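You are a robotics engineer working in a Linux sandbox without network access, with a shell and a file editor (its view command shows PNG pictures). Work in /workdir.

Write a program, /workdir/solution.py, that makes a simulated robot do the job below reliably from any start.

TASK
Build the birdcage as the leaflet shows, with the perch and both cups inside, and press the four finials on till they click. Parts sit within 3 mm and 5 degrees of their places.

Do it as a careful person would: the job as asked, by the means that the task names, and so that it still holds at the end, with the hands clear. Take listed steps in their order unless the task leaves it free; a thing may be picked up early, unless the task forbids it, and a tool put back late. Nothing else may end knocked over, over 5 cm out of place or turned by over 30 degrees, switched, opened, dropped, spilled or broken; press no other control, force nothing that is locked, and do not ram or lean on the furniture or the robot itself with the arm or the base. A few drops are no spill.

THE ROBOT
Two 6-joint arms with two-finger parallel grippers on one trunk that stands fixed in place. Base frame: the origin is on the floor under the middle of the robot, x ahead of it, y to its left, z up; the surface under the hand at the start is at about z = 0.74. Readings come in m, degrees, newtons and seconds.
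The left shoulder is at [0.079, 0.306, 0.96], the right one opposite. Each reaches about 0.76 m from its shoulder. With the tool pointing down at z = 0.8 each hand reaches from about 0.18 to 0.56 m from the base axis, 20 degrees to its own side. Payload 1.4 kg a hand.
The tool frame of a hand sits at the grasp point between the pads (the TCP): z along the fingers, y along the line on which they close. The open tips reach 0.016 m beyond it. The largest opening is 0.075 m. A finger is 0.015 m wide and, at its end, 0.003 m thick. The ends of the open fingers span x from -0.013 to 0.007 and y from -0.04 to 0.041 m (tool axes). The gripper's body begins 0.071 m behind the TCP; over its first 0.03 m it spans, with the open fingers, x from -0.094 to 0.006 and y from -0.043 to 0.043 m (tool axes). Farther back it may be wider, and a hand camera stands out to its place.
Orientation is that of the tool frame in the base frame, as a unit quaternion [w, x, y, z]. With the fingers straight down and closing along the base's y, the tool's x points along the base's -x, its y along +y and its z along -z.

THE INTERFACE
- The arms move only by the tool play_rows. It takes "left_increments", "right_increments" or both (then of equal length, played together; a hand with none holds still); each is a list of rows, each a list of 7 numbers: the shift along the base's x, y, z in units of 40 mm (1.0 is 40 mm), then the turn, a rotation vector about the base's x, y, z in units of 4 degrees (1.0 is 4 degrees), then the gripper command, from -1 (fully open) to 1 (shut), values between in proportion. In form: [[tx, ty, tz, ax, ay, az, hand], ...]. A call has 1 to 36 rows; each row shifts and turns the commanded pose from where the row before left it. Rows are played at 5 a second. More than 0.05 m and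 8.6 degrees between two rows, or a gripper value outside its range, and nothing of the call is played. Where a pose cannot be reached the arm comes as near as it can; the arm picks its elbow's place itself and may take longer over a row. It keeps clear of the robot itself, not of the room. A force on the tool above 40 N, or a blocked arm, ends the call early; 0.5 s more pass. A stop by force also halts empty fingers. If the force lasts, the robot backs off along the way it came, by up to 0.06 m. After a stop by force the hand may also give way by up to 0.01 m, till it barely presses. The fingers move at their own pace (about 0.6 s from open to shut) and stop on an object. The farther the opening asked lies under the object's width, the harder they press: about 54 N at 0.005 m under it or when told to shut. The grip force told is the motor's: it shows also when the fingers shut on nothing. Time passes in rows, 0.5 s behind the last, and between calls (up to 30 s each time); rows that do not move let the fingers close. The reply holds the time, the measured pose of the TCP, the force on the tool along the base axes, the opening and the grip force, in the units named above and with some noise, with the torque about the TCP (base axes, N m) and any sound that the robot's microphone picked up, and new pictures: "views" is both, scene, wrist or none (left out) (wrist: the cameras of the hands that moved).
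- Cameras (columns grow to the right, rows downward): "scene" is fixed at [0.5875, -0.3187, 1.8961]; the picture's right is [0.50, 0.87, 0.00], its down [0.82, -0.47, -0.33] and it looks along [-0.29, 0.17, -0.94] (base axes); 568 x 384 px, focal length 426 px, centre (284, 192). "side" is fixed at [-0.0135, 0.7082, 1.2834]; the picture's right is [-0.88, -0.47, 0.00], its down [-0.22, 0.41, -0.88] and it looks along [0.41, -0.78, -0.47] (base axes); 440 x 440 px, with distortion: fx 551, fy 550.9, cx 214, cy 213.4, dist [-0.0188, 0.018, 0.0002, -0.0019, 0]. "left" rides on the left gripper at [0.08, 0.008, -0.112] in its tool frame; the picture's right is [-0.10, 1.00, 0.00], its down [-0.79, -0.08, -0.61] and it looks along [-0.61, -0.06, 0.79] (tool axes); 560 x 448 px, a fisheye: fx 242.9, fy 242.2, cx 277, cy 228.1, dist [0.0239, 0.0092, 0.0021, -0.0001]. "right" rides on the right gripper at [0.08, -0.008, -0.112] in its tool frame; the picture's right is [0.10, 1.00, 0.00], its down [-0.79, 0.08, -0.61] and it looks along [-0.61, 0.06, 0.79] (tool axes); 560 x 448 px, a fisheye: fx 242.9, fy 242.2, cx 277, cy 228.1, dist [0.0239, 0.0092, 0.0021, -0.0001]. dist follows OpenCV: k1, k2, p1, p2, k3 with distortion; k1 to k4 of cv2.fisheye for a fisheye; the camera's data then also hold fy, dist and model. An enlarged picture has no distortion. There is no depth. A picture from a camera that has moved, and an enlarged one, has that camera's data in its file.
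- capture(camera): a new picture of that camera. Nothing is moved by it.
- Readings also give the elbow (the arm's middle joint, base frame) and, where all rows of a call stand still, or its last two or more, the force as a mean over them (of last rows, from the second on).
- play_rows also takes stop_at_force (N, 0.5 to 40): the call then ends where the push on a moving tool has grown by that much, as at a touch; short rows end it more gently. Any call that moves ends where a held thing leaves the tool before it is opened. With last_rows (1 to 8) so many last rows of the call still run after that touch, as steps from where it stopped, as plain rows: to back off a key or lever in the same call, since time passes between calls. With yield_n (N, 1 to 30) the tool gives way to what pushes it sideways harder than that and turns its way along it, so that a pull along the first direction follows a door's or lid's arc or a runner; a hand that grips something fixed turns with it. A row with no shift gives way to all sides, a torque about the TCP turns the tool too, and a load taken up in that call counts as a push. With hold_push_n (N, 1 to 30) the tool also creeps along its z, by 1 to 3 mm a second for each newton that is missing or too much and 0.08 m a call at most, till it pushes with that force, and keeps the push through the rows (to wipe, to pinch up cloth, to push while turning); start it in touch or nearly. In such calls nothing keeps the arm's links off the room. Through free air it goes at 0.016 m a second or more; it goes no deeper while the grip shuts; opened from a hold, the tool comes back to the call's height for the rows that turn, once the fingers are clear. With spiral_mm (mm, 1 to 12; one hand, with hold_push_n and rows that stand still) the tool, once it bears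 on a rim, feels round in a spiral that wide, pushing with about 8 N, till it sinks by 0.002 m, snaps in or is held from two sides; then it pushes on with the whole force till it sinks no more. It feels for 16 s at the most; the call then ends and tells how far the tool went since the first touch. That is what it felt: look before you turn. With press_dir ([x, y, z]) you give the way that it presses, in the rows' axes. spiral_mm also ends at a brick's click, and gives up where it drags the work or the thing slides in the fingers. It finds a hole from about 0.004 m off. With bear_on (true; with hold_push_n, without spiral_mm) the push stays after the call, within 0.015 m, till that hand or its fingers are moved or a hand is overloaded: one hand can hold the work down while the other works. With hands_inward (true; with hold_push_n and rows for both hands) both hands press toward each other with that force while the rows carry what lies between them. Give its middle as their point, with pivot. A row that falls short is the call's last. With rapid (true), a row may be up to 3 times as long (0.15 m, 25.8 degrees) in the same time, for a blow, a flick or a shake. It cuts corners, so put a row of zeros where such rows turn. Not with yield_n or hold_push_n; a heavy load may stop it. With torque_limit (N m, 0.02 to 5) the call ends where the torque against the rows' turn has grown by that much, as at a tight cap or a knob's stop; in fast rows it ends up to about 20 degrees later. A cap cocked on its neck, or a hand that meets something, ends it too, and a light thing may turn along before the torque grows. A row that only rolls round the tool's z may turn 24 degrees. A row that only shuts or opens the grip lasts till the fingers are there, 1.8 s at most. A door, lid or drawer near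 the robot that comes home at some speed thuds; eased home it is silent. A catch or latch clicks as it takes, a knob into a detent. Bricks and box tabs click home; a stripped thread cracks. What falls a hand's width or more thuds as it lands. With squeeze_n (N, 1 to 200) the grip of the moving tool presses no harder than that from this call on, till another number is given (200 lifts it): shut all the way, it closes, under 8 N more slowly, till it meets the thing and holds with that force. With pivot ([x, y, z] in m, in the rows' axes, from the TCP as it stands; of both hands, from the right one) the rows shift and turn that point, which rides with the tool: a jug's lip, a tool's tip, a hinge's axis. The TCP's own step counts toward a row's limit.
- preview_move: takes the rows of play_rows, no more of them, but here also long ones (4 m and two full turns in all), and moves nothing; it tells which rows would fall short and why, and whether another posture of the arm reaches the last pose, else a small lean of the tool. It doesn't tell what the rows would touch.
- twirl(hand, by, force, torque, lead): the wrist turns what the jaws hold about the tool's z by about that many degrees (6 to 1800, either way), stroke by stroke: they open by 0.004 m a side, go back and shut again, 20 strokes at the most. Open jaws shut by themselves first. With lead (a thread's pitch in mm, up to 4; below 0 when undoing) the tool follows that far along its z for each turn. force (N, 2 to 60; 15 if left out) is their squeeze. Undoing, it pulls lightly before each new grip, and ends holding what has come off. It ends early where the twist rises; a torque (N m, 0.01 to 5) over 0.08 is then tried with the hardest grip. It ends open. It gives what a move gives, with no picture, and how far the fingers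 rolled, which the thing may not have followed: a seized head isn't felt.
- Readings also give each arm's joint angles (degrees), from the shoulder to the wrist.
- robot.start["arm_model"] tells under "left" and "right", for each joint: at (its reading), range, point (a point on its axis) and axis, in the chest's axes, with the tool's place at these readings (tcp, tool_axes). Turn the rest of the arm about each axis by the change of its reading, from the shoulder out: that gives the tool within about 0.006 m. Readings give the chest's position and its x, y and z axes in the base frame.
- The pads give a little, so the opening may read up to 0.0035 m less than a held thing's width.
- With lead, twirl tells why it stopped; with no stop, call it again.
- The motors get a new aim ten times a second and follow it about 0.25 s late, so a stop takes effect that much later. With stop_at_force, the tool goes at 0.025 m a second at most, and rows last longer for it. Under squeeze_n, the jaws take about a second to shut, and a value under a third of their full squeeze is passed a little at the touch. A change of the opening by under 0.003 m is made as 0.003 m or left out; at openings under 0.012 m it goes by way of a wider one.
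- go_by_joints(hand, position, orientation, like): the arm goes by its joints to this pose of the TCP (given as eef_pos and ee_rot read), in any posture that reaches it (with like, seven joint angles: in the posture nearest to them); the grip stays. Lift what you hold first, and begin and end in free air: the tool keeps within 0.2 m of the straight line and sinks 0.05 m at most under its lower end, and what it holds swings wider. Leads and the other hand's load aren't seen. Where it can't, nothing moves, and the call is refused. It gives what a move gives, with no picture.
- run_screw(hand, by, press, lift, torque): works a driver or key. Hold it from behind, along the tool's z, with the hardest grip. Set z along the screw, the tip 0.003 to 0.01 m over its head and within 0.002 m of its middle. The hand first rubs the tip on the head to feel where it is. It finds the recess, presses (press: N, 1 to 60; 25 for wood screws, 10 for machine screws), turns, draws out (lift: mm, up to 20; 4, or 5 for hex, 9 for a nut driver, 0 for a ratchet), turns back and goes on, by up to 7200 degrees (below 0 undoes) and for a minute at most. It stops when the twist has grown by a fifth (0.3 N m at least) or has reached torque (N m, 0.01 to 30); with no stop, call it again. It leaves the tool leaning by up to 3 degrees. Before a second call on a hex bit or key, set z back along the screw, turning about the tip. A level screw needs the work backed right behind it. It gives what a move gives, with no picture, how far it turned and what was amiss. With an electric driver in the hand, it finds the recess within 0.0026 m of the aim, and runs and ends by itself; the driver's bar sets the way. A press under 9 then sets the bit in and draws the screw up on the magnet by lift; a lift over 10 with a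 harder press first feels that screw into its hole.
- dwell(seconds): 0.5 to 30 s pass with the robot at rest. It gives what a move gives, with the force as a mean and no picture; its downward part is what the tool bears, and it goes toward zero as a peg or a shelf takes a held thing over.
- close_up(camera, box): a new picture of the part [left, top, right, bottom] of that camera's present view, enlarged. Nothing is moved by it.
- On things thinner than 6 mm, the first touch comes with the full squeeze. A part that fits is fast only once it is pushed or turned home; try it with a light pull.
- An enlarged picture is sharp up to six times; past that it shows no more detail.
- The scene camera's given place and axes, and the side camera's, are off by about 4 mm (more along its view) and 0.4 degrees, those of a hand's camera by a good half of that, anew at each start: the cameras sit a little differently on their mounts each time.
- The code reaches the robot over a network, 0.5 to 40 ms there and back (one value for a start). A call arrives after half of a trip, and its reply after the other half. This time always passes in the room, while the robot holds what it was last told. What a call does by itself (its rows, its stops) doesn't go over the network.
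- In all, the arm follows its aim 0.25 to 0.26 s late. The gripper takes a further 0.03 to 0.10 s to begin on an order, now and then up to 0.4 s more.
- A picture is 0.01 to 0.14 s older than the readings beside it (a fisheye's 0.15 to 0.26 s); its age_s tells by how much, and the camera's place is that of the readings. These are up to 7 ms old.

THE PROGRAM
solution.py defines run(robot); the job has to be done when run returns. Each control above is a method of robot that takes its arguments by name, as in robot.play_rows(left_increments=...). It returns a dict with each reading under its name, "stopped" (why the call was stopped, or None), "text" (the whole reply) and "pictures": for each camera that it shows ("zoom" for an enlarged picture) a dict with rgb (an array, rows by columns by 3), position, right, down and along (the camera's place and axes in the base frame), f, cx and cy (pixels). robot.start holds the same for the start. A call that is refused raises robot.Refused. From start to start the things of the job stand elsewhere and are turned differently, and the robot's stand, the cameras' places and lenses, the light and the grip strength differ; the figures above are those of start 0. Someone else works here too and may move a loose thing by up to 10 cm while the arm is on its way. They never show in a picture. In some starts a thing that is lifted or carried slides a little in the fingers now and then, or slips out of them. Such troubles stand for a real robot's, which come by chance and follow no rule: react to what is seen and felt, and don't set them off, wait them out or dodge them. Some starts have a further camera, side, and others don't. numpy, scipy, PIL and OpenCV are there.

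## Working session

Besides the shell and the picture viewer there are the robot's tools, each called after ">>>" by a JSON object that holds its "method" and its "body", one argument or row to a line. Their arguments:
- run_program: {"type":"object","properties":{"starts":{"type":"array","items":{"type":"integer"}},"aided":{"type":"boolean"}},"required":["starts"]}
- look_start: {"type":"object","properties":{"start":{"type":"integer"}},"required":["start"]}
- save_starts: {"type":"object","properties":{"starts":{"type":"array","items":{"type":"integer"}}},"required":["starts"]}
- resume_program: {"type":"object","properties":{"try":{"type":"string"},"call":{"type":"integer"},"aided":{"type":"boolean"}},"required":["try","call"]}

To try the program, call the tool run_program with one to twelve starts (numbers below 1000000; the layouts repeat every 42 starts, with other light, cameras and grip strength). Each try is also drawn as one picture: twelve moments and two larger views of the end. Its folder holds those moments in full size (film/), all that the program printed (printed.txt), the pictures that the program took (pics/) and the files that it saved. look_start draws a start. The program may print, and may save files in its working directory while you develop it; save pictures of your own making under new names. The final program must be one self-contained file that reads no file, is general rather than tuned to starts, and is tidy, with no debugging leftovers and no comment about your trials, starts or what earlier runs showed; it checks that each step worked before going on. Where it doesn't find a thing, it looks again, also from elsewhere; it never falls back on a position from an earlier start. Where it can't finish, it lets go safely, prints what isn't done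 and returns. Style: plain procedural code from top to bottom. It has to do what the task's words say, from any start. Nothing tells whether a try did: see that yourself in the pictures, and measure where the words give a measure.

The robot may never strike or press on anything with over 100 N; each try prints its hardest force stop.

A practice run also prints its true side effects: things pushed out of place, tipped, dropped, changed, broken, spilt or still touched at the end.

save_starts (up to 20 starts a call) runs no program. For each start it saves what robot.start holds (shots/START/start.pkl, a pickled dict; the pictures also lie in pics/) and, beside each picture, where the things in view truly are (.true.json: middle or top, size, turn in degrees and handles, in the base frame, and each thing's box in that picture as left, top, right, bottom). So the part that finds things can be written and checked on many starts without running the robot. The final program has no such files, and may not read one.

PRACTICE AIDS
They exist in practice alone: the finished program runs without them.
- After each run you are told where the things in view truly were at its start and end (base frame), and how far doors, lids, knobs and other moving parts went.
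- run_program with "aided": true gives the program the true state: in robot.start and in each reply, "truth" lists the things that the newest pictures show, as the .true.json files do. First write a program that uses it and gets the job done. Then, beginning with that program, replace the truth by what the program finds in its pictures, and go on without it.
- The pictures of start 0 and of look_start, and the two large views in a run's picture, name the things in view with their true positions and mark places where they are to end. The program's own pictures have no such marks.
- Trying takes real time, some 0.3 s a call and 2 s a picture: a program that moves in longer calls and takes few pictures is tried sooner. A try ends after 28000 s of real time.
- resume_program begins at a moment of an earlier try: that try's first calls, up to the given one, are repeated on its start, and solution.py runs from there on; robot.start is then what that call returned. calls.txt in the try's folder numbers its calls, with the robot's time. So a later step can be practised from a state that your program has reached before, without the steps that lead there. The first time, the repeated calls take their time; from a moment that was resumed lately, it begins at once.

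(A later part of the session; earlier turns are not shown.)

```bash
cd /workdir && wc -l src/*.py && ls runs | tail -20 && cat tools/build.sh
```

```text
   84 src/10_geometry.py
   10 src/15_colours.py
   79 src/20_shapes.py
  190 src/25_parts.py
  123 src/30_arms.py
  256 src/40_vision.py
  187 src/50_motion.py
  115 src/55_looking.py
  165 src/60_survey.py
  230 src/70_planning.py
  182 src/75_handling.py
  211 src/80_fitting.py
  116 src/90_job.py
 1948 total
010_start20
010_start24
010_start7
011_start11
011_start27
012_start17
012_start3
012_start31
013_start0
013_start20
013_start7
014_start0
014_start20
014_start7
015_start7
016_start7
017_start11
017_start20
017_start3
017_start4
#!/bin/bash
# build.sh -> final solution.py ; build.sh dev [exp.py [RUN CALL]] -> with recorder (experiment's run, checkpoint embedded)
cd /workdir
if [ "$1" = dev ]; then cat src/*.py $2 tools/devtail.py > solution.py
  if [ -n "$3" ]; then echo "SAVED_AT = $4; SAVED = '$(base64 -w0 runs/$3/ck$4.pkl)'" >> solution.py; fi
else cat src/*.py > solution.py; fi
python3 -c "import ast;ast.parse(open('/workdir/solution.py').read())"; wc -l solution.py
```

```bash
cd /workdir && cat src/10_geometry.py src/15_colours.py src/20_shapes.py src/25_parts.py
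```

```text
"""Build the birdcage of the leaflet with two arms, guided by models fitted to the pictures."""
import contextlib
import itertools

import cv2
import numpy as np
from scipy.spatial import ConvexHull
from scipy.spatial.transform import Rotation

MM = 0.001
DEG = np.pi / 180
TABLE = 0.74
X, Y, Z = np.eye(3)
RNG = np.random.default_rng(1)


# ---------------------------------------------------------------- geometry

def unit(v):
    return v / np.maximum(np.linalg.norm(v, axis=-1, keepdims=True), 1e-12)


def norm(v):
    return np.linalg.norm(v, axis=-1)


def turn(vector):
    """The pose that turns about the origin by a rotation vector."""
    T = np.eye(4)
    T[:3, :3] = cv2.Rodrigues(np.array(vector, float))[0]
    return T


def shift(*vector):
    T = np.eye(4)
    T[:3, 3] = np.ravel(vector)
    return T


def about(point, vector):
    return shift(point) @ turn(vector) @ shift(-np.asarray(point))


def place(x, y, z, yaw=0.0):
    return shift(x, y, z) @ turn(yaw * Z)


def inv(T):
    return np.linalg.inv(T)


def apply(T, points):
    return np.asarray(points) @ T[:3, :3].T + T[:3, 3]


def rotation_of(T):
    return Rotation.from_matrix(T[:3, :3]).as_rotvec()


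def yaw_of(T):
    return np.arctan2(T[1, 0] - T[0, 1], T[0, 0] + T[1, 1])


def angle(a, b):
    return np.arccos(np.clip(unit(a) @ unit(b), -1, 1))


def wrap(a, period=2 * np.pi):
    return (a + period / 2) % period - period / 2


def twist(vector):
    """The pose of a small motion (shift, turn about the base's origin)."""
    v, w = np.asarray(vector[:3]), np.asarray(vector[3:])
    return shift(v + np.cross(w, v) / 2 + np.cross(w, np.cross(w, v)) / 6) @ turn(w)


def freedom(T, shifts=(0, 0, 0), turns=(0, 0, 0)):
    """Twists along and about the axes of a frame, scaled by their spreads (mm, degrees)."""
    rows = [np.r_[T[:3, k] * s * MM, 0, 0, 0] for k, s in enumerate(shifts) if s]
    rows += [np.r_[np.cross(T[:3, 3], T[:3, k]), T[:3, k]] * s * DEG for k, s in enumerate(turns) if s]
    return np.array(rows).reshape(-1, 6)


# Hue, its half width and soft rim (degrees); least and most saturation; least and most brightness.
HUES = {'teal': (176, 28, 14, 0.2, 1.0, 0.06, 9), 'red': (0, 12, 8, 0.5, 1.0, 0.06, 9),
        'blue': (228, 20, 12, 0.25, 1.0, 0.02, 9), 'yellow': (39, 11, 8, 0.62, 1.0, 0.1, 9),
        'wood': (27, 8, 6, 0.42, 1.0, 0.08, 9), 'cream': (45, 180, 1, 0.0, 0.42, 0.3, 9),
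        'brown': (14, 14, 8, 0.3, 0.8, 0.03, 0.7), 'black': (0, 180, 1, 0.0, 1.0, 0.001, 0.22)}
COLOURS = list(HUES)
FAINT = 0.12         # an edge of this slope counts half
PIXEL_NOISE = 1.0


# ---------------------------------------------------------------- shapes (in mm)

def shape():
    """Solids hide things, blocks are kept clear of; edges and turned outlines show in pictures."""
    return {'solids': [], 'blocks': [], 'edges': [], 'turned': []}


def solid(part, corners):
    corners = np.array(corners, float) * MM
    planes = np.unique(ConvexHull(corners).equations.round(6), axis=0)
    middle = (corners.min(0) + corners.max(0)) / 2
    part['solids'].append({'planes': planes, 'corners': corners, 'middle': middle,
                           'radius': norm(corners - middle).max()})


def edge(part, a, b, face1, face2, colour, step=3.0):
    """A straight outer edge between two faces, given by their normals."""
    a, b = np.array(a, float), np.array(b, float)
    count = max(3, int(norm(b - a) / step))
    for s in (np.arange(count) + 1) / (count + 1):
        part['edges'].append(np.r_[(a + s * (b - a)) * MM, unit(b - a), face1, face2, COLOURS.index(colour)])


def box(part, low, high, colour=None, step=3.0, skip=()):
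    """A box; with a colour it has edges too, except round the faces in skip (as '-z')."""
    solid(part, list(itertools.product(*zip(low, high))))
    for k in range(3 if colour else 0):
        i, j = (k + 1) % 3, (k + 2) % 3
        for si, sj in itertools.product((0, 1), repeat=2):
            if '-+'[si] + 'xyz'[i] in skip or '-+'[sj] + 'xyz'[j] in skip:
                continue
            a, b = np.array(low, float), np.array(high, float)
            a[i] = b[i] = (low, high)[si][i]
            a[j] = b[j] = (low, high)[sj][j]
            edge(part, a, b, np.eye(3)[i] * (2 * si - 1), np.eye(3)[j] * (2 * sj - 1), colour, step)


def outline(part, corners, z, face, colour, step=3.0):
    """The rim of a level face: its corners go round with the material on their left."""
    for a, b in zip(corners, corners[1:] + corners[:1]):
        edge(part, (*a, z), (*b, z), face, unit(np.array([b[1] - a[1], a[0] - b[0], 0.0])), colour, step)


def square_hole(part, x, y, z, width, colour):
    h = width / 2
    outline(part, [(x - h, y - h), (x - h, y + h), (x + h, y + h), (x + h, y - h)], z, Z, colour, 2.0)


def circle(part, middle, radius, face, wall, colour, count=24, axis=Z):
    """A round edge; face and wall are normals as (outward, along the axis)."""
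    u = np.roll(axis, 1)
    for a in np.arange(count) * 2 * np.pi / count:
        out = u * np.cos(a) + np.cross(axis, u) * np.sin(a)
        part['edges'].append(np.r_[(np.array(middle) + radius * out) * MM, np.cross(axis, out),
                                   face[0] * out + face[1] * axis, wall[0] * out + wall[1] * axis,
                                   COLOURS.index(colour)])


def turned(part, middle, profile, colour, axis=Z, step=1.5):
    """A convex body of revolution; profile lists (radius, height) from its foot up."""
    u, profile = np.roll(axis, 1), np.array(profile, float)
    ring = [u * np.cos(a) + np.cross(axis, u) * np.sin(a) for a in np.arange(12) * np.pi / 6]
    solid(part, [np.array(middle) + r * out + h * axis for r, h in profile for out in ring])
    for a, b in zip(profile, profile[1:]):
        count = max(1, int(norm(b - a) / step))
        normal = unit(np.array([b[1] - a[1], a[0] - b[0]]))
        for s in (np.arange(count) + 0.5) / count:
            r, h = a + s * (b - a)
            part['turned'].append(np.r_[(np.array(middle) + h * axis) * MM, axis, r * MM, normal,
                                        COLOURS.index(colour)])


def finish(part, *blocks):
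    part['blocks'] = np.array(blocks, float).reshape(-1, 2, 3) * MM
    part['edges'] = np.array(part['edges']).reshape(-1, 13)
    part['turned'] = np.array(part['turned']).reshape(-1, 10)
    return part


# ---------------------------------------------------------------- the kit (in mm)

CORNERS = [(-90, -65), (90, -65), (90, 65), (-90, 65)]    # of the floor, whose +y is the perch's side
PERCH_HOLE = (0, 18)
RECESSES = {'seed cup': (-50, -28), 'water cup': (50, -28)}
FLOOR_TOP, RECESS_DEPTH, POST_HEIGHT, PANEL_HEIGHT, ROOF_PLATE = 24, 8, 130, 128, 8


def floor_shape():
    part = shape()
    box(part, (-106, -81, 0), (106, 81, FLOOR_TOP), 'teal')
    for x, y in CORNERS:
        square_hole(part, x, y, FLOOR_TOP, 15, 'teal')
    square_hole(part, *PERCH_HOLE, FLOOR_TOP, 13, 'teal')
    for x, y in RECESSES.values():
        circle(part, (x, y, FLOOR_TOP), 18.5, (0, 1), (-1, 0), 'teal', 40)
    return finish(part, ((-106, -81, 0), (106, 81, FLOOR_TOP)))


def post_shape():
    """From its shoulder up; the grooves face +x and +y."""
    part, g, top = shape(), 4.5, POST_HEIGHT
    rim = [(-10, -10), (10, -10), (10, -g), (5, -g), (5, g), (10, g), (10, 10), (g, 10), (g, 5), (-g, 5),
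           (-g, 10), (-10, 10)]
    outline(part, rim, top, Z, 'wood', 1.5)
    outline(part, rim, 0, -Z, 'wood', 1.5)
    for i in (0, 1, 2, 5, 6, 7, 10, 11):
        a, b, c = (np.array([*rim[(i + k) % 12], 0.0]) for k in (-1, 0, 1))
        edge(part, b, b + top * Z, unit(np.cross(b - a, Z)), unit(np.cross(c - b, Z)), 'wood', 4)
    for low, high in (((-10, -10), (5, 5)), ((-10, -10), (10, -g)), ((-10, -10), (-g, 10)), ((g, g), (10, 10))):
        box(part, (*low, 0), (*high, top))
    box(part, (-7, -7, -16), (7, 7, 0), 'wood', 1.5, ('+z',))
    turned(part, (0, 0, top), [(4, 0), (4, 17.5), (2.4, 20)], 'wood')
    circle(part, (0, 0, top + 20), 2.4, (0, 1), (0.8, 0.6), 'wood', 8)
    return finish(part, ((-10, -10, 0), (10, 10, top)), ((-7, -7, -16), (7, 7, 0)), ((-4, -4, top), (4, 4, top + 20)))


def panel_shape(width):
    part, h, top = shape(), width / 2, PANEL_HEIGHT
    box(part, (-h, -4, top - 14), (h, 4, top), 'cream', 4, ('-x', '+x'))
    box(part, (-h, -4, 0), (h, 4, 22), 'cream', 4, ('-x', '+x'))
    for k in (-1, 1):
        box(part, (min(k * h, k * (h - 10)), -4, 0), (max(k * h, k * (h - 10)), 4, top), 'cream', 4, ('-z', '+z'))
        edge(part, (k * h, -4, top), (k * h, 4, top), k * X, Z, 'cream', 2)
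        edge(part, (k * h, -4, 0), (k * h, 4, 0), k * X, -Z, 'cream', 2)
    return finish(part, ((-h, -4, 0), (h, 4, top)))


def perch_shape():
    """From its shoulder up; the bar runs along x."""
    part = shape()
    box(part, (-6, -6, -15), (6, 6, 0), 'wood', 1.5, ('+z',))
    box(part, (-8, -8, 0), (8, 8, 7), 'wood', 2)
    turned(part, (0, 0, 0), [(6, 7), (6, 59.5)], 'wood', Z, 3)
    turned(part, (0, 0, 59.5), [(6.5, -58), (6.5, 58)], 'wood', X, 4)
    for k in (-1, 1):
        circle(part, (58 * k, 0, 59.5), 6.5, (0, k), (1, 0), 'wood', 16, X)
    return finish(part, ((-7, -7, -15), (7, 7, 53)), ((-58, -6, 53), (58, 6, 66)))


def cup_shape(colour):
    part = shape()
    turned(part, (0, 0, 0), [(18, 1.5), (18, 31)], colour, step=3)
    circle(part, (0, 0, 1.5), 18, (0, -1), (1, 0), colour, 48)
    circle(part, (0, 0, 31), 18, (0.7, 0.7), (1, 0), colour, 48)
    circle(part, (0, 0, 32), 17, (-0.45, 0.89), (0.7, 0.7), colour, 40)
    circle(part, (0, 0, 31), 15, (-0.45, 0.89), (-1, 0), colour, 40)
    return finish(part, ((-16, -16, 0), (16, 16, 32)))


def roof_shape():
    part = shape()
    box(part, (-103, -78, 0), (103, 78, ROOF_PLATE), 'teal')
    for x, y in CORNERS:
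        circle(part, (x, y, ROOF_PLATE), 4.5, (0, 1), (-1, 0), 'teal', 16)
    turned(part, (0, 0, 0), [(13, 62), (13, 76), (8, 81)], 'wood')
    circle(part, (0, 0, 81), 8, (0, 1), (0.7, 0.7), 'wood', 16)
    solid(part, [(x, y, z) for x in (-68, 68) for y, z in ((-54, 8), (54, 8), (-7, 52), (7, 52))])
    return finish(part, ((-103, -78, 0), (103, 78, ROOF_PLATE)), ((-68, -50, 8), (68, 50, 26)),
                  ((-68, -30, 26), (68, 30, 44)), ((-68, -7, 44), (68, 7, 52)), ((-11, -11, 52), (11, 11, 81)))


def finial_shape():
    part = shape()
    turned(part, (0, 0, 0), [(9, 0), (9, 15), (6.3, 21.3), (1.9, 25)], 'red', step=0.8)
    circle(part, (0, 0, 0), 9, (0, -1), (1, 0), 'red', 40)
    circle(part, (0, 0, 15), 9, (0.92, 0.39), (1, 0), 'red', 40)
    circle(part, (0, 0, 21.3), 6.3, (0.64, 0.77), (0.92, 0.39), 'red', 24)
    circle(part, (0, 0, 25), 1.9, (0, 1), (0.7, 0.7), 'red', 6)
    return finish(part, ((-8, -8, 0), (8, 8, 23)))


def rack_shape():
    """The panels' rack with the posts' holder and the perch's stand, from under the first panel."""
    part = shape()
    blocks = [((-96, -15, 0), (96, 153, 18.5)), ((-36, 180, 0), (56, 268, 22)), ((-127, 192, 0), (-83, 236, 22))]
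    for low, high in blocks:
        box(part, low, high, 'brown', 5)
    return finish(part, *blocks)


def leaflet_shape():
    """The leaning card, from the middle of its foot."""
    part, face = shape(), unit(np.array([-271, 0, 140.0]))
    solid(part, [(x, y, z) for x, z in ((0, 0), (140, 271), (142, 0)) for y in (-212, 212)])
    edge(part, (0, -212, 0), (0, 212, 0), face, -Z, 'cream', 8)
    for k in (-1, 1):
        edge(part, (0, 212 * k, 0), (140, 212 * k, 271), face, k * Y, 'cream', 8)
    return finish(part, *[((z * 0.48 - 4, -218, z), (220, 218, z + 30)) for z in range(0, 290, 30)])


def finger_shape(half):
    """Both fingers in the tool's frame at this half opening."""
    part = shape()
    front = [(6.37, 2.6, 14.58), (6.37, 5.28, 0), (6.37, 7.43, -12), (6.37, 13.74, -27), (6.37, 23.3, -50)]
    back = [(-4.51, 0, 14.58), (-17.54, 0, 0), (-27.98, 0, -17), (-38.29, 0, -33), (-80, 0, -50)]
    for side in (1, -1):
        a, b = ([(x, side * (half + y), z) for x, y, z in line] for line in (front, back))
        solid(part, a + b + [(x, side * half, z) for x, _, z in a])
        for k in range(4):
            edge(part, a[k], a[k + 1], X, side * Y, 'black', 1.5)
        for k in range(3):
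            edge(part, b[k], b[k + 1], -side * Y, unit(Z - X), 'black', 1.5)
        edge(part, b[0], (6.37, side * half, 14.58), -side * Y, Z, 'black', 1.5)
        edge(part, a[0], (6.37, side * half, 14.58), X, Z, 'black', 1.5)
    return finish(part)


SHAPES = {'floor': floor_shape(), 'rack': rack_shape(), 'roof': roof_shape(), 'perch': perch_shape(),
          'post': post_shape(), 'finial': finial_shape(), 'seed cup': cup_shape('yellow'),
          'water cup': cup_shape('blue'), 'door panel': panel_shape(169), 'long panel': panel_shape(169),
          'short panel': panel_shape(119), 'leaflet': leaflet_shape()}
IN_RACK = {'door panel': place(0, 0, 0.006), 'long panel': place(0, 0.046, 0.006),
           'short panel 1': place(0, 0.092, 0.006), 'short panel 2': place(0, 0.138, 0.006),
           'post 1': place(-0.018, 0.198, 0.022, -90 * DEG), 'post 2': place(-0.018, 0.25, 0.022, -90 * DEG),
           'post 3': place(0.038, 0.198, 0.022, -90 * DEG), 'post 4': place(0.038, 0.25, 0.022, -90 * DEG),
           'perch': place(-0.105, 0.214, 0.022, 90 * DEG)}

CUPS = list(RECESSES)
POSTS = [f'post {k}' for k in (1, 2, 3, 4)]
PANELS = ['long panel', 'short panel 1', 'short panel 2', 'door panel']
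FINIALS = [f'finial {k}' for k in (1, 2, 3, 4)]
ROUND = range(0, 360, 15)


def seats(spots, z, yaws):
    return np.array([[place(x * MM, y * MM, z * MM, yaw * DEG) for yaw in yaws] for x, y in spots])


# Where each kind of part belongs on the floor, as the leaflet shows it: per seat, the ways it may be turned.
ROOF_LEVEL = FLOOR_TOP + POST_HEIGHT
SEATS = {**{name: seats([spot], FLOOR_TOP - RECESS_DEPTH, ROUND) for name, spot in RECESSES.items()},
         'perch': seats([PERCH_HOLE], FLOOR_TOP, (0, 180)),
         'post': np.vstack([seats([corner], FLOOR_TOP, [90 * k]) for k, corner in enumerate(CORNERS)]),
         'long panel': seats([(0, 65)], FLOOR_TOP, (0, 180)), 'door panel': seats([(0, -65)], FLOOR_TOP, (0, 180)),
         'short panel': seats([(-90, 0), (90, 0)], FLOOR_TOP, (90, 270)),
         'roof': seats([(0, 0)], ROOF_LEVEL, (0, 180)), 'finial': seats(CORNERS, ROOF_LEVEL + ROOF_PLATE, ROUND)}

# Per kind: the gripped point, the yaws to grip it from, where the pads meet it, its width there, the opening
# to come with, how high to lift it, how far it slides into its seat (mm and degrees), and the squeeze (N).
GRIPS = {'floor': ((0, -28, 20.5), (90, 270), (1, 0, 11), 63, 75, 30, 0, 200),
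         'cup': ((0, 0, 20), ROUND, (-2, 0, 6), 36, 56, 30, RECESS_DEPTH, 30),
         'perch': ((0, 0, 59), (0, 180), (-5, 0, -4), 13, 34, 35, 15, 200),
         'post': ((0, 0, 108), (0, 90, 180, 270), (-4, 0, 0), 20, 38, 35, 16, 200),
         'panel': ((0, 0, 121), (0, 180), (-7, 0, -6), 8, 28, 40, POST_HEIGHT, 200),
         'roof': ((0, 0, 69), ROUND, (-3, 0, 4), 26, 50, 30, 20, 200),
         'finial': ((0, 0, 9), ROUND, (1, 0, 11), 18, 32, 30, 12, 200)}


def kind_of(name):
    return name.rstrip(' 1234')


def shape_of(name):
    return SHAPES[kind_of(name)]


def grip_of(name):
    point, yaws, pad, width, opening, lift, depth, squeeze = GRIPS[kind_of(name).split()[-1]]
    return {'point': np.array(point) * MM, 'yaws': np.array(yaws) * DEG, 'pad': np.array(pad) * MM, 'width': width * MM,
            'opening': opening * MM, 'lift': lift * MM, 'depth': depth * MM, 'squeeze': squeeze}



def lying(name):
    """A round part on its side, with its top toward x."""
    grip = grip_of(name)
    return shift(grip['width'] / 2 * Z) @ turn(90 * DEG * Y) @ shift(-grip['point'])
```

```bash
cd /workdir && cat src/30_arms.py src/40_vision.py
```

```text
# ---------------------------------------------------------------- the arms

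SIDE = {'left': 1, 'right': -1}
LOWEST = np.array([-140, -88, 27, -88, -88, -118]) * DEG
HIGHEST = np.array([140, 118, 175, 88, 88, 118]) * DEG
LINKS = [(2, 1, (0.06, 0, 0.96)), (1, 1, (0.02, 0, 0)), (1, 1, (0, 0, 0.264)), (1, 1, (-0.06, 0, 0.245)),
         (0, -1, (0, 0, 0.074)), (2, 1, (0, 0, 0))]      # axis, its sense, place on the link before
WRIST_TO_TOOL = shift(0.044, 0, 0.1663)
STIFFNESS = np.array([400, 400, 400, 40, 25, 25])       # of the joints, N m per radian
WIDEST = 0.075


def frames(hand, q):
    """The frames of the six joints and of the tool, for one posture or many."""
    q = np.asarray(q)
    T, result = shift(0, 0.3 * SIDE[hand], 0), []
    for k, (axis, sense, offset) in enumerate(LINKS):
        step = np.tile(shift(offset), q.shape[:-1] + (1, 1))
        i, j = (axis + 1) % 3, (axis + 2) % 3
        step[..., i, i] = step[..., j, j] = np.cos(q[..., k])
        step[..., j, i] = sense * np.sin(q[..., k])
        step[..., i, j] = -step[..., j, i]
        T = T @ step
        result.append(T)
    return result + [T @ WRIST_TO_TOOL]


def joints(hand, T):
    """The posture for a tool pose; out of reach, its elbow angle is negative."""
    x, z = T[..., :3, 0], T[..., :3, 2]
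    wrist = (T @ inv(WRIST_TO_TOOL))[..., :3, 3] - [0.06, 0.3 * SIDE[hand], 0.96]
    azimuth = np.arctan2(wrist[..., 1], wrist[..., 0])
    c, s = np.cos(azimuth), np.sin(azimuth)
    pitch = np.arctan2(z[..., 0] * c + z[..., 1] * s, z[..., 2]) % (2 * np.pi)
    yaw = np.arcsin(np.clip(z[..., 1] * c - z[..., 0] * s, -1, 1))
    ahead = np.stack([np.cos(pitch) * c, np.cos(pitch) * s, -np.sin(pitch)], -1)
    roll = np.arctan2((ahead * np.cross(x, z)).sum(-1), (ahead * x).sum(-1))
    out = np.hypot(wrist[..., 0], wrist[..., 1]) - 0.02 - 0.074 * np.sin(pitch)
    up = wrist[..., 2] - 0.074 * np.cos(pitch)
    upper, fore = 0.264, np.hypot(0.06, 0.245)
    cosine = (out ** 2 + up ** 2 - upper ** 2 - fore ** 2) / (2 * upper * fore)
    bent = np.arccos(np.clip(cosine, -1, 1))
    shoulder = np.arctan2(out, up) - np.arctan2(fore * np.sin(bent), upper + fore * np.cos(bent))
    elbow = np.where(cosine > 1, -cosine, bent + np.arctan2(0.06, 0.245))
    return np.stack([azimuth, shoulder, elbow, pitch - shoulder - elbow, yaw, roll], -1)


def leeway(q):
    """How far a posture is from the joints' limits."""
    return np.minimum(q - LOWEST, HIGHEST - q).min(-1)


def pointing(yaw, tilt=0.0):
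    """The tool pointing down, with its camera looking toward yaw and its fingers tilted that way."""
    return turn(yaw * Z) @ turn(-tilt * Y) @ np.diag([-1.0, 1, -1, 1])


def hand_balls(hand, opening):
    """Balls (x, y, z, radius) that fill the fingers but for their very tips, the body and the camera."""
    rows = [(6, 2, -10, 4, 3), (0, 2.7, -15, 4, 3), (-9, 3.5, -20, 3, 3), (-19, 5, -25, 1, 3),
            (-32, 8, -36, -2, 3), (-46, 11, -62, -5, 4), (-62, 13, -80, -7, 4)]
    balls = [(x, side * (opening / MM / 2 + r), z, r) for z, r, back, front, count in rows
             for x in np.linspace(back, front, count) for side in (1, -1)]
    balls += [(x, y, -85, 17) for x in (-78, -44, -10) for y in (-28, 0, 28)]
    balls += [(-44, 0, -110, 38), (-44, 0, -140, 42), (-44, 0, -170, 50)]
    balls += [(78, 8 * SIDE[hand], -118, 23), (50, 0, -128, 14), (20, 0, -128, 14)]
    return np.array(balls) * MM


def arm_balls(hand, q):
    """Balls along the upper arm, the forearm and the wrist, for many postures."""
    f = [T[..., :3, 3] for T in frames(hand, q)]
    middles = [f[a] + s * (f[a + 1] - f[a]) for a in (1, 2) for s in (0.25, 0.5, 0.75, 1)] + [(f[3] + f[4]) / 2]
    return np.concatenate([np.stack(middles, -2), np.full(np.shape(q)[:-1] + (len(middles), 1), 0.05)], -1)


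def part_balls(part):
    """Balls on a grid that fill a part's blocks."""
    balls = []
    for low, high in part['blocks']:
        r = min((high - low).min() / 2, 0.01)
        lines = [np.linspace(a + r, b - r, int(np.ceil((b - a - 2 * r) / 0.022 - 1e-6)) + 1) for a, b in zip(low, high)]
        balls += [(*middle, r) for middle in itertools.product(*lines)]
    return np.array(balls)


def carried(T, balls):
    """Balls moved by one pose or by many."""
    middles = balls[..., :3] @ np.swapaxes(T[..., :3, :3], -1, -2) + T[..., None, :3, 3]
    return np.concatenate([middles, np.broadcast_to(balls[..., 3:], middles.shape[:-1] + (1,))], -1)


def gap(balls, bodies):
    """The least distance from each set of balls to the bodies, up to 0.05 m."""
    flat = balls.reshape(-1, 4)
    result = np.full(len(flat), 0.05)
    for part, T in bodies:
        local = (flat[:, :3] - T[:3, 3]) @ T[:3, :3]
        for low, high in part['blocks']:
            out = np.maximum(low - local, local - high)
            far = out.max(1)
            near = np.nonzero(far - flat[:, 3] < result)[0]
            distance = norm(np.maximum(out[near], 0)) + np.minimum(far[near], 0) - flat[near, 3]
            result[near] = np.minimum(result[near], distance)
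    return result.reshape(balls.shape[:-1]).min(-1)


def bulk(*blocks):
    part = shape()
    for low, high in blocks:
        box(part, low, high)
    return finish(part, *blocks)


TABLE_TOP = (bulk(((-500, -2000, 0), (2000, 2000, TABLE / MM))), np.eye(4))
TRUNK = (bulk(((-150, -440, 800), (170, 440, 880)), ((-60, -45, 880), (50, 45, 1400))), np.eye(4))
SHOULDERS = (bulk(*[((-10, y - 65, 880), (130, y + 65, 1010)) for y in (-300, 300)]), np.eye(4))
PLATFORM = (bulk(((-150, -430, 810), (168, 430, 875))), np.eye(4))
ARM_BULK = {1: bulk(((-45, -50, -40), (45, 50, 300))), 2: bulk(((-100, -50, -40), (40, 50, 285))),
            6: bulk(((-94, -50, -215), (6, 50, -50)), ((0, -25, -140), (95, 25, -100)),
                    ((-40, -25, -50), (6, 25, 14)))}      # by the index of the frame that carries it


# ---------------------------------------------------------------- pictures

def camera(picture):
    """A picture with its camera's pose as a matrix."""
    T = np.eye(4)
    u, _, v = np.linalg.svd(np.array([picture['right'], picture['down'], picture['along']]).T)
    T[:3, :3], T[:3, 3] = u @ v, picture['position']
    return dict(picture, T=T, fy=picture.get('fy', picture['f']), model=picture.get('model'), maps={})


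def bend(cam, theta):
    return theta * (1 + sum(k * theta ** (2 * i + 2) for i, k in enumerate(cam['dist'])))


def project(cam, points):
    p = (np.asarray(points) - cam['T'][:3, 3]) @ cam['T'][:3, :3]
    if cam['model'] == 'fisheye':
        r = np.hypot(p[..., 0], p[..., 1]) + 1e-12
        xy = p[..., :2] * (bend(cam, np.arctan2(r, p[..., 2])) / r)[..., None]
    else:
        xy = p[..., :2] / np.maximum(p[..., 2:], 1e-4)
        if cam['model'] == 'radial':
            k1, k2, p1, p2, k3 = cam['dist']
            x, y = np.clip(xy[..., 0], -2, 2), np.clip(xy[..., 1], -2, 2)
            r2 = x * x + y * y
            scale = 1 + r2 * (k1 + r2 * (k2 + r2 * k3))
            xy = np.stack([x * scale + 2 * p1 * x * y + p2 * (r2 + 2 * x * x),
                           y * scale + p1 * (r2 + 2 * y * y) + 2 * p2 * x * y], -1)
    return xy * [cam['f'], cam['fy']] + [cam['cx'] - 0.5, cam['cy'] - 0.5]


def ray(cam, pixels):
    xy = (np.asarray(pixels, float) - [cam['cx'] - 0.5, cam['cy'] - 0.5]) / [cam['f'], cam['fy']]
    r = norm(xy)[..., None] + 1e-12
    theta = np.arctan(r)
    if cam['model'] == 'fisheye':
        theta = r
        for _ in range(6):
            theta = theta * r / bend(cam, theta)
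    return np.concatenate([xy / r * np.sin(theta), np.cos(theta)], -1) @ cam['T'][:3, :3].T


def on_level(cam, pixels, z):
    d = ray(cam, pixels)
    return cam['T'][:3, 3] + d * (z - cam['T'][2, 3]) / np.minimum(d[..., 2:], -1e-6)


def in_frame(cam, pixels, border=3):
    rows, columns = cam['rgb'].shape[:2]
    inside = (pixels > border).all(-1) & (pixels < [columns - 1 - border, rows - 1 - border]).all(-1)
    if cam['model'] == 'fisheye':
        inside &= norm(pixels - [cam['cx'], cam['cy']]) < 272 - border
    return inside


def colour_map(cam, colour):
    """How well each pixel fits a material's colour, from 0 to 1."""
    if colour not in cam['maps']:
        if 'hsv' not in cam['maps']:
            smooth = cv2.GaussianBlur(cam['rgb'].astype(np.float32), (0, 0), 0.8)
            cam['maps']['hsv'] = cv2.cvtColor(smooth / 255, cv2.COLOR_RGB2HSV)
        hue, saturation, value = cv2.split(cam['maps']['hsv'])
        middle, width, soft, least, most, darkest, brightest = HUES[colour]
        fit = np.clip((width - np.abs(wrap(hue - middle, 360))) / soft + 1, 0, 1)
        fit *= np.clip(np.minimum(saturation - least, most - saturation) / 0.1 + 1, 0, 1)
        fit *= np.clip(np.minimum(value / darkest, brightest / (value + 1e-3)) * 2 - 1, 0, 1)
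        cam['maps'][colour] = fit.astype(np.float32)
    return cam['maps'][colour]


def toned(cam):
    """The picture on a scale that gives edges in the shade their due."""
    if 'toned' not in cam['maps']:
        cam['maps']['toned'] = cv2.GaussianBlur(np.sqrt(cam['rgb'].astype(np.float32) + 6), (0, 0), 0.7)
    return cam['maps']['toned']


def sample(image, pixels):
    flat = pixels.reshape(len(pixels), -1, 2).astype(np.float32)
    values = cv2.remap(image, flat[..., 0], flat[..., 1], cv2.INTER_LINEAR, borderMode=cv2.BORDER_REPLICATE)
    return values.reshape(pixels.shape[:-1] + image.shape[2:])


# ---------------------------------------------------------------- fitting shapes to pictures

def hidden(eye, points, bodies, grow=-0.25 * MM):
    """Which points the bodies, as (shape, pose), hide from the eye."""
    result = np.zeros(len(points), bool)
    for part, T in bodies:
        back = inv(T)
        start = apply(back, eye)
        way = apply(back, points) - start
        length2 = (way * way).sum(1)
        for s in part['solids']:
            to = s['middle'] - start
            along = np.clip(way @ to / length2, 0, 1)
            near = np.nonzero((norm(along[:, None] * way - to) < s['radius'] + abs(grow)) & ~result)[0]
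            if len(near):
                height = s['planes'][:, :3] @ start + s['planes'][:, 3] - grow - part.get('blur', 0)
                rate = way[near] @ s['planes'][:, :3].T
                t = -height / np.where(np.abs(rate) < 1e-12, 1e-12, rate)
                enter = np.where(rate < 0, t, 0).max(1)
                leave = np.where(rate >= 0, t, 1).min(1)
                result[near] = (enter < leave) & (enter < 1) & (enter > 0)
    return result


def outline_points(eye, part, T):
    """Points of a body's edges that face the eye: place, tangent, way into the material, colour, is-outline."""
    e = apply(inv(T), eye)
    p, tangent, n1, n2, colour = np.split(part['edges'], [3, 6, 9, 12], 1)
    view = unit(e - p)
    f1, f2 = (view * n1).sum(1), (view * n2).sum(1)
    front, other = np.where((f1 > f2)[:, None], n1, n2), np.where((f1 > f2)[:, None], n2, n1)
    inward = -unit(other - front * (other * front).sum(1, keepdims=True))
    blunt = (n1 * n2).sum(1) > 0.8      # such an edge shows only as an outline
    rows = [np.c_[p, tangent, inward, colour, f1 * f2 < 0][np.where(blunt, f1 * f2 < 0, np.maximum(f1, f2) > 0.08)]]
    middle, axis, r, nr, nz, colour = np.split(part['turned'], [3, 6, 7, 8, 9], 1)
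    height = ((e - middle) * axis).sum(1, keepdims=True)
    across = e - middle - height * axis
    cosine = (r - nz * height / np.maximum(nr, 1e-6)) / (norm(across)[:, None] + 1e-9)
    sine = np.sqrt(np.maximum(1 - cosine ** 2, 0))
    for sign in (1, -1):
        out = unit(across) * cosine + np.cross(axis, unit(across)) * sine * sign
        p, normal = middle + r * out, nr * out + nz * axis
        rows.append(np.c_[p, unit(np.cross(normal, e - p)), -normal, colour, np.ones(len(p))][sine[:, 0] > 0.1])
    rows = np.vstack(rows)
    rows[:, :3] = apply(T, rows[:, :3])
    rows[:, 3:6], rows[:, 6:9] = rows[:, 3:6] @ T[:3, :3].T, rows[:, 6:9] @ T[:3, :3].T
    return rows


def expected_edges(cam, bodies, others, twists):
    """Where a picture should show the bodies' edges, and how the twists would move them."""
    eye = cam['T'][:3, 3]
    rows = np.vstack([outline_points(eye, part, T) for part, T in bodies])
    rows = rows[in_frame(cam, project(cam, rows[:, :3]))]
    rows = rows[~hidden(eye, rows[:, :3], bodies + others)]
    p = rows[:, :3]
    pixels = project(cam, p)
    slope = np.stack([project(cam, p + 1e-5 * a) - pixels for a in (X, Y, Z)], -1) / 1e-5
    along = np.einsum('nij,nj->ni', slope, rows[:, 3:6])
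    across = unit(along)[:, ::-1] * [1, -1]
    across *= np.sign(np.einsum('nij,nj,ni->n', slope, rows[:, 6:9], across) + 1e-12)[:, None]
    motion = twists[None, :, :3] + np.cross(twists[None, :, 3:], p[:, None])
    keep = norm(along) > 0.2 * np.linalg.norm(slope, axis=(1, 2))
    return {'pixels': pixels[keep], 'across': across[keep], 'colour': rows[keep, 9].astype(int),
            'outer': rows[keep, 10] > 0, 'moves': np.einsum('nij,nmj->nim', slope, motion)[keep], 'points': p[keep]}


def edge_maps(cam, colour, level):
    """For 16 directions, how strong an edge with this colour on its inner side lies near each spot."""
    key = (colour, level)
    if key not in cam['maps']:
        if level == 0:
            gx, gy = (cv2.Sobel(toned(cam), cv2.CV_32F, *d, scale=0.125) for d in ((1, 0), (0, 1)))
            xx, xy, yy = (gx * gx).sum(-1), (gx * gy).sum(-1), (gy * gy).sum(-1)
            total, fit, maps = xx + yy + 1e-9, colour_map(cam, COLOURS[colour]), []
            broad = np.sqrt(sum((cv2.GaussianBlur(g, (0, 0), 2.5) ** 2).sum(-1) for g in (gx, gy)))
            sharp = np.maximum(np.sqrt(total) - broad, 0) * 1.5
            strength = sharp ** 2 / (sharp ** 2 + FAINT ** 2)
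            for c, s in zip(np.cos(np.arange(16) * np.pi / 8), np.sin(np.arange(16) * np.pi / 8)):
                share = (c * c * xx + 2 * c * s * xy + s * s * yy) / total
                inner = np.roll(fit, (-round(2 * s), -round(2 * c)), (0, 1))
                outer = np.roll(fit, (round(2 * s), round(2 * c)), (0, 1))
                share *= share
                maps.append(strength * share * share * (0.1 + inner * (0.9 - 0.3 * outer)))
        else:
            finer = edge_maps(cam, colour, level - 1)
            maps = [cv2.dilate(m, np.ones((2, 2)), anchor=(0, 0))[::2, ::2] for m in finer['sharp']]
        soft = [cv2.GaussianBlur(cv2.dilate(m, np.ones((3, 3))), (0, 0), 0.8) + 0.3 * m for m in maps]
        cam['maps'][key] = {'sharp': maps, 'soft': np.array(soft)}
    return cam['maps'][key]


def match(cam, e, pick, guesses, level):
    """For each guess of the twists' amounts, how many of the picked edges then lie on the picture's."""
    score = np.zeros(len(guesses))
    for colour in np.unique(e['colour'][pick]):
        k = pick[e['colour'][pick] == colour]
        maps = edge_maps(cam, colour, level)['soft']
        bins = np.round(np.arctan2(e['across'][k, 1], e['across'][k, 0]) / (np.pi / 8)).astype(int) % 16
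        u, v = (np.clip((e['pixels'][k, i] + 0.5 + guesses @ e['moves'][k, i].T) / 2 ** level,
                        0, maps.shape[2 - i] - 1).astype(int) for i in (0, 1))
        score += maps[bins, v, u].sum(1)
    return score


def search(views, count=600):
    """The amounts of the twists that lay the expected edges best on the pictures' edges."""
    picks = [RNG.permutation(len(e['pixels']))[:260] for _, e in views]
    moves = np.vstack([np.einsum('ni,nim->nm', e['across'][k], e['moves'][k]) for (_, e), k in zip(views, picks)])
    metric = moves.T @ moves / len(moves)
    size = len(metric)
    top = int(np.clip(np.log2(np.sqrt(np.trace(metric)) / 1.5 + 1e-9), 0, 4))
    guesses = np.vstack([np.zeros(size), RNG.normal(size=(3 * count, size)) * 1.2])
    for level in [top] + list(range(top, -1, -1)) + [0]:
        score = -0.004 * (guesses ** 2).sum(1)
        score += sum(match(cam, e, pick, guesses, level) for (cam, e), pick in zip(views, picks)) / len(moves)
        best = guesses[np.argsort(-score)[:count // 15]]
        spread = np.linalg.cholesky(inv(metric * size / (1.3 * 2 ** level) ** 2 + 3 * np.eye(size)))
        steps = RNG.normal(size=(count, size)) @ spread.T * RNG.uniform(0.3, 1.2, (count, 1))
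        guesses = np.vstack([best, best[(RNG.random(count) ** 2 * len(best)).astype(int)] + steps])
    return best[0]


def measure(cam, e, reach):
    """How far across each expected edge the picture's edge lies (pixels), and how clear it is."""
    steps = np.arange(-reach - 4, reach + 4.1, 0.5)
    along = e['across'][:, ::-1] * [1, -1]
    line = e['pixels'][:, None] + steps[:, None] * e['across'][:, None]
    profile = sum(sample(toned(cam), line + k * along[:, None]) for k in (-2, -1, 0, 1, 2)) / 5
    slope = norm(profile[:, 2:] - profile[:, :-2])
    inner = np.zeros(line.shape[:2])
    for colour in np.unique(e['colour']):
        k = e['colour'] == colour
        inner[k] = sample(colour_map(cam, COLOURS[colour]), line[k] + 2 * e['across'][k, None])
    a, b, c = slope[:, 5:-7], slope[:, 6:-6], slope[:, 7:-5]
    sharp = np.maximum(b - np.minimum(slope[:, :-12], slope[:, 12:]), 0) * 1.2
    offset = steps[7:-7] + 0.25 * (a - c) / np.minimum(a - 2 * b + c, -1e-9)
    clear = ((b >= a) & (b > c)) * sharp ** 2 / (sharp ** 2 + FAINT ** 2) * (0.25 + 0.75 * inner[:, 7:-7])
    pick = (clear * b ** 0.3 * np.exp(-(steps[7:-7] / reach) ** 2)).argmax(1)
    rows = np.arange(len(pick))
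    return np.clip(offset[rows, pick], -reach - 1, reach + 1), clear[rows, pick]


def fit(cams, bodies, twists, others=(), wide=True):
    """Move the bodies together, along the twists, onto their edges in the pictures.

    Gives the motion, the share of the edges that were found, their number and what is still unsure."""
    amounts, size = np.zeros(len(twists)), len(twists)
    result = {'move': np.eye(4), 'share': 0.0, 'count': 0, 'unsure': twists, 'twist': np.zeros(6)}
    for reach in [0] * (2 if wide else 0) + [3, 2, 1.5, 1.5]:
        move = twist(amounts @ twists)
        moved = [(part, move @ T) for part, T in bodies]
        views = [(cam, expected_edges(cam, moved, list(others) + cam.get('screens', []), twists)) for cam in cams]
        views = [(cam, e) for cam, e in views if len(e['pixels']) > 3]
        if sum(len(e['pixels']) for _, e in views) < 12:
            return result
        if reach == 0:
            scale = 0.35 if amounts.any() else 1.0
            amounts = amounts + scale * search([(cam, dict(e, moves=e['moves'] * scale)) for cam, e in views])
            continue
        offset, clear = np.hstack([measure(cam, e, reach) for cam, e in views])
        moves = np.vstack([np.einsum('ni,nim->nm', e['across'], e['moves']) for _, e in views])
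        step = np.zeros(size)
        for width in (reach, reach / 2, reach / 3, reach / 3):
            weight = clear / (1 + ((offset - moves @ step) / width) ** 2) ** 2 / PIXEL_NOISE ** 2
            information = (moves.T * weight) @ moves + np.eye(size)
            step = np.linalg.solve(information, moves.T @ (weight * offset) - amounts)
        amounts = amounts + step
    found = clear * (np.abs(offset - moves @ step) < 0.9)
    return {'move': twist(amounts @ twists), 'share': found.mean(), 'count': len(found), 'twist': amounts @ twists,
            'unsure': np.linalg.cholesky(inv(information)).T @ twists}
```

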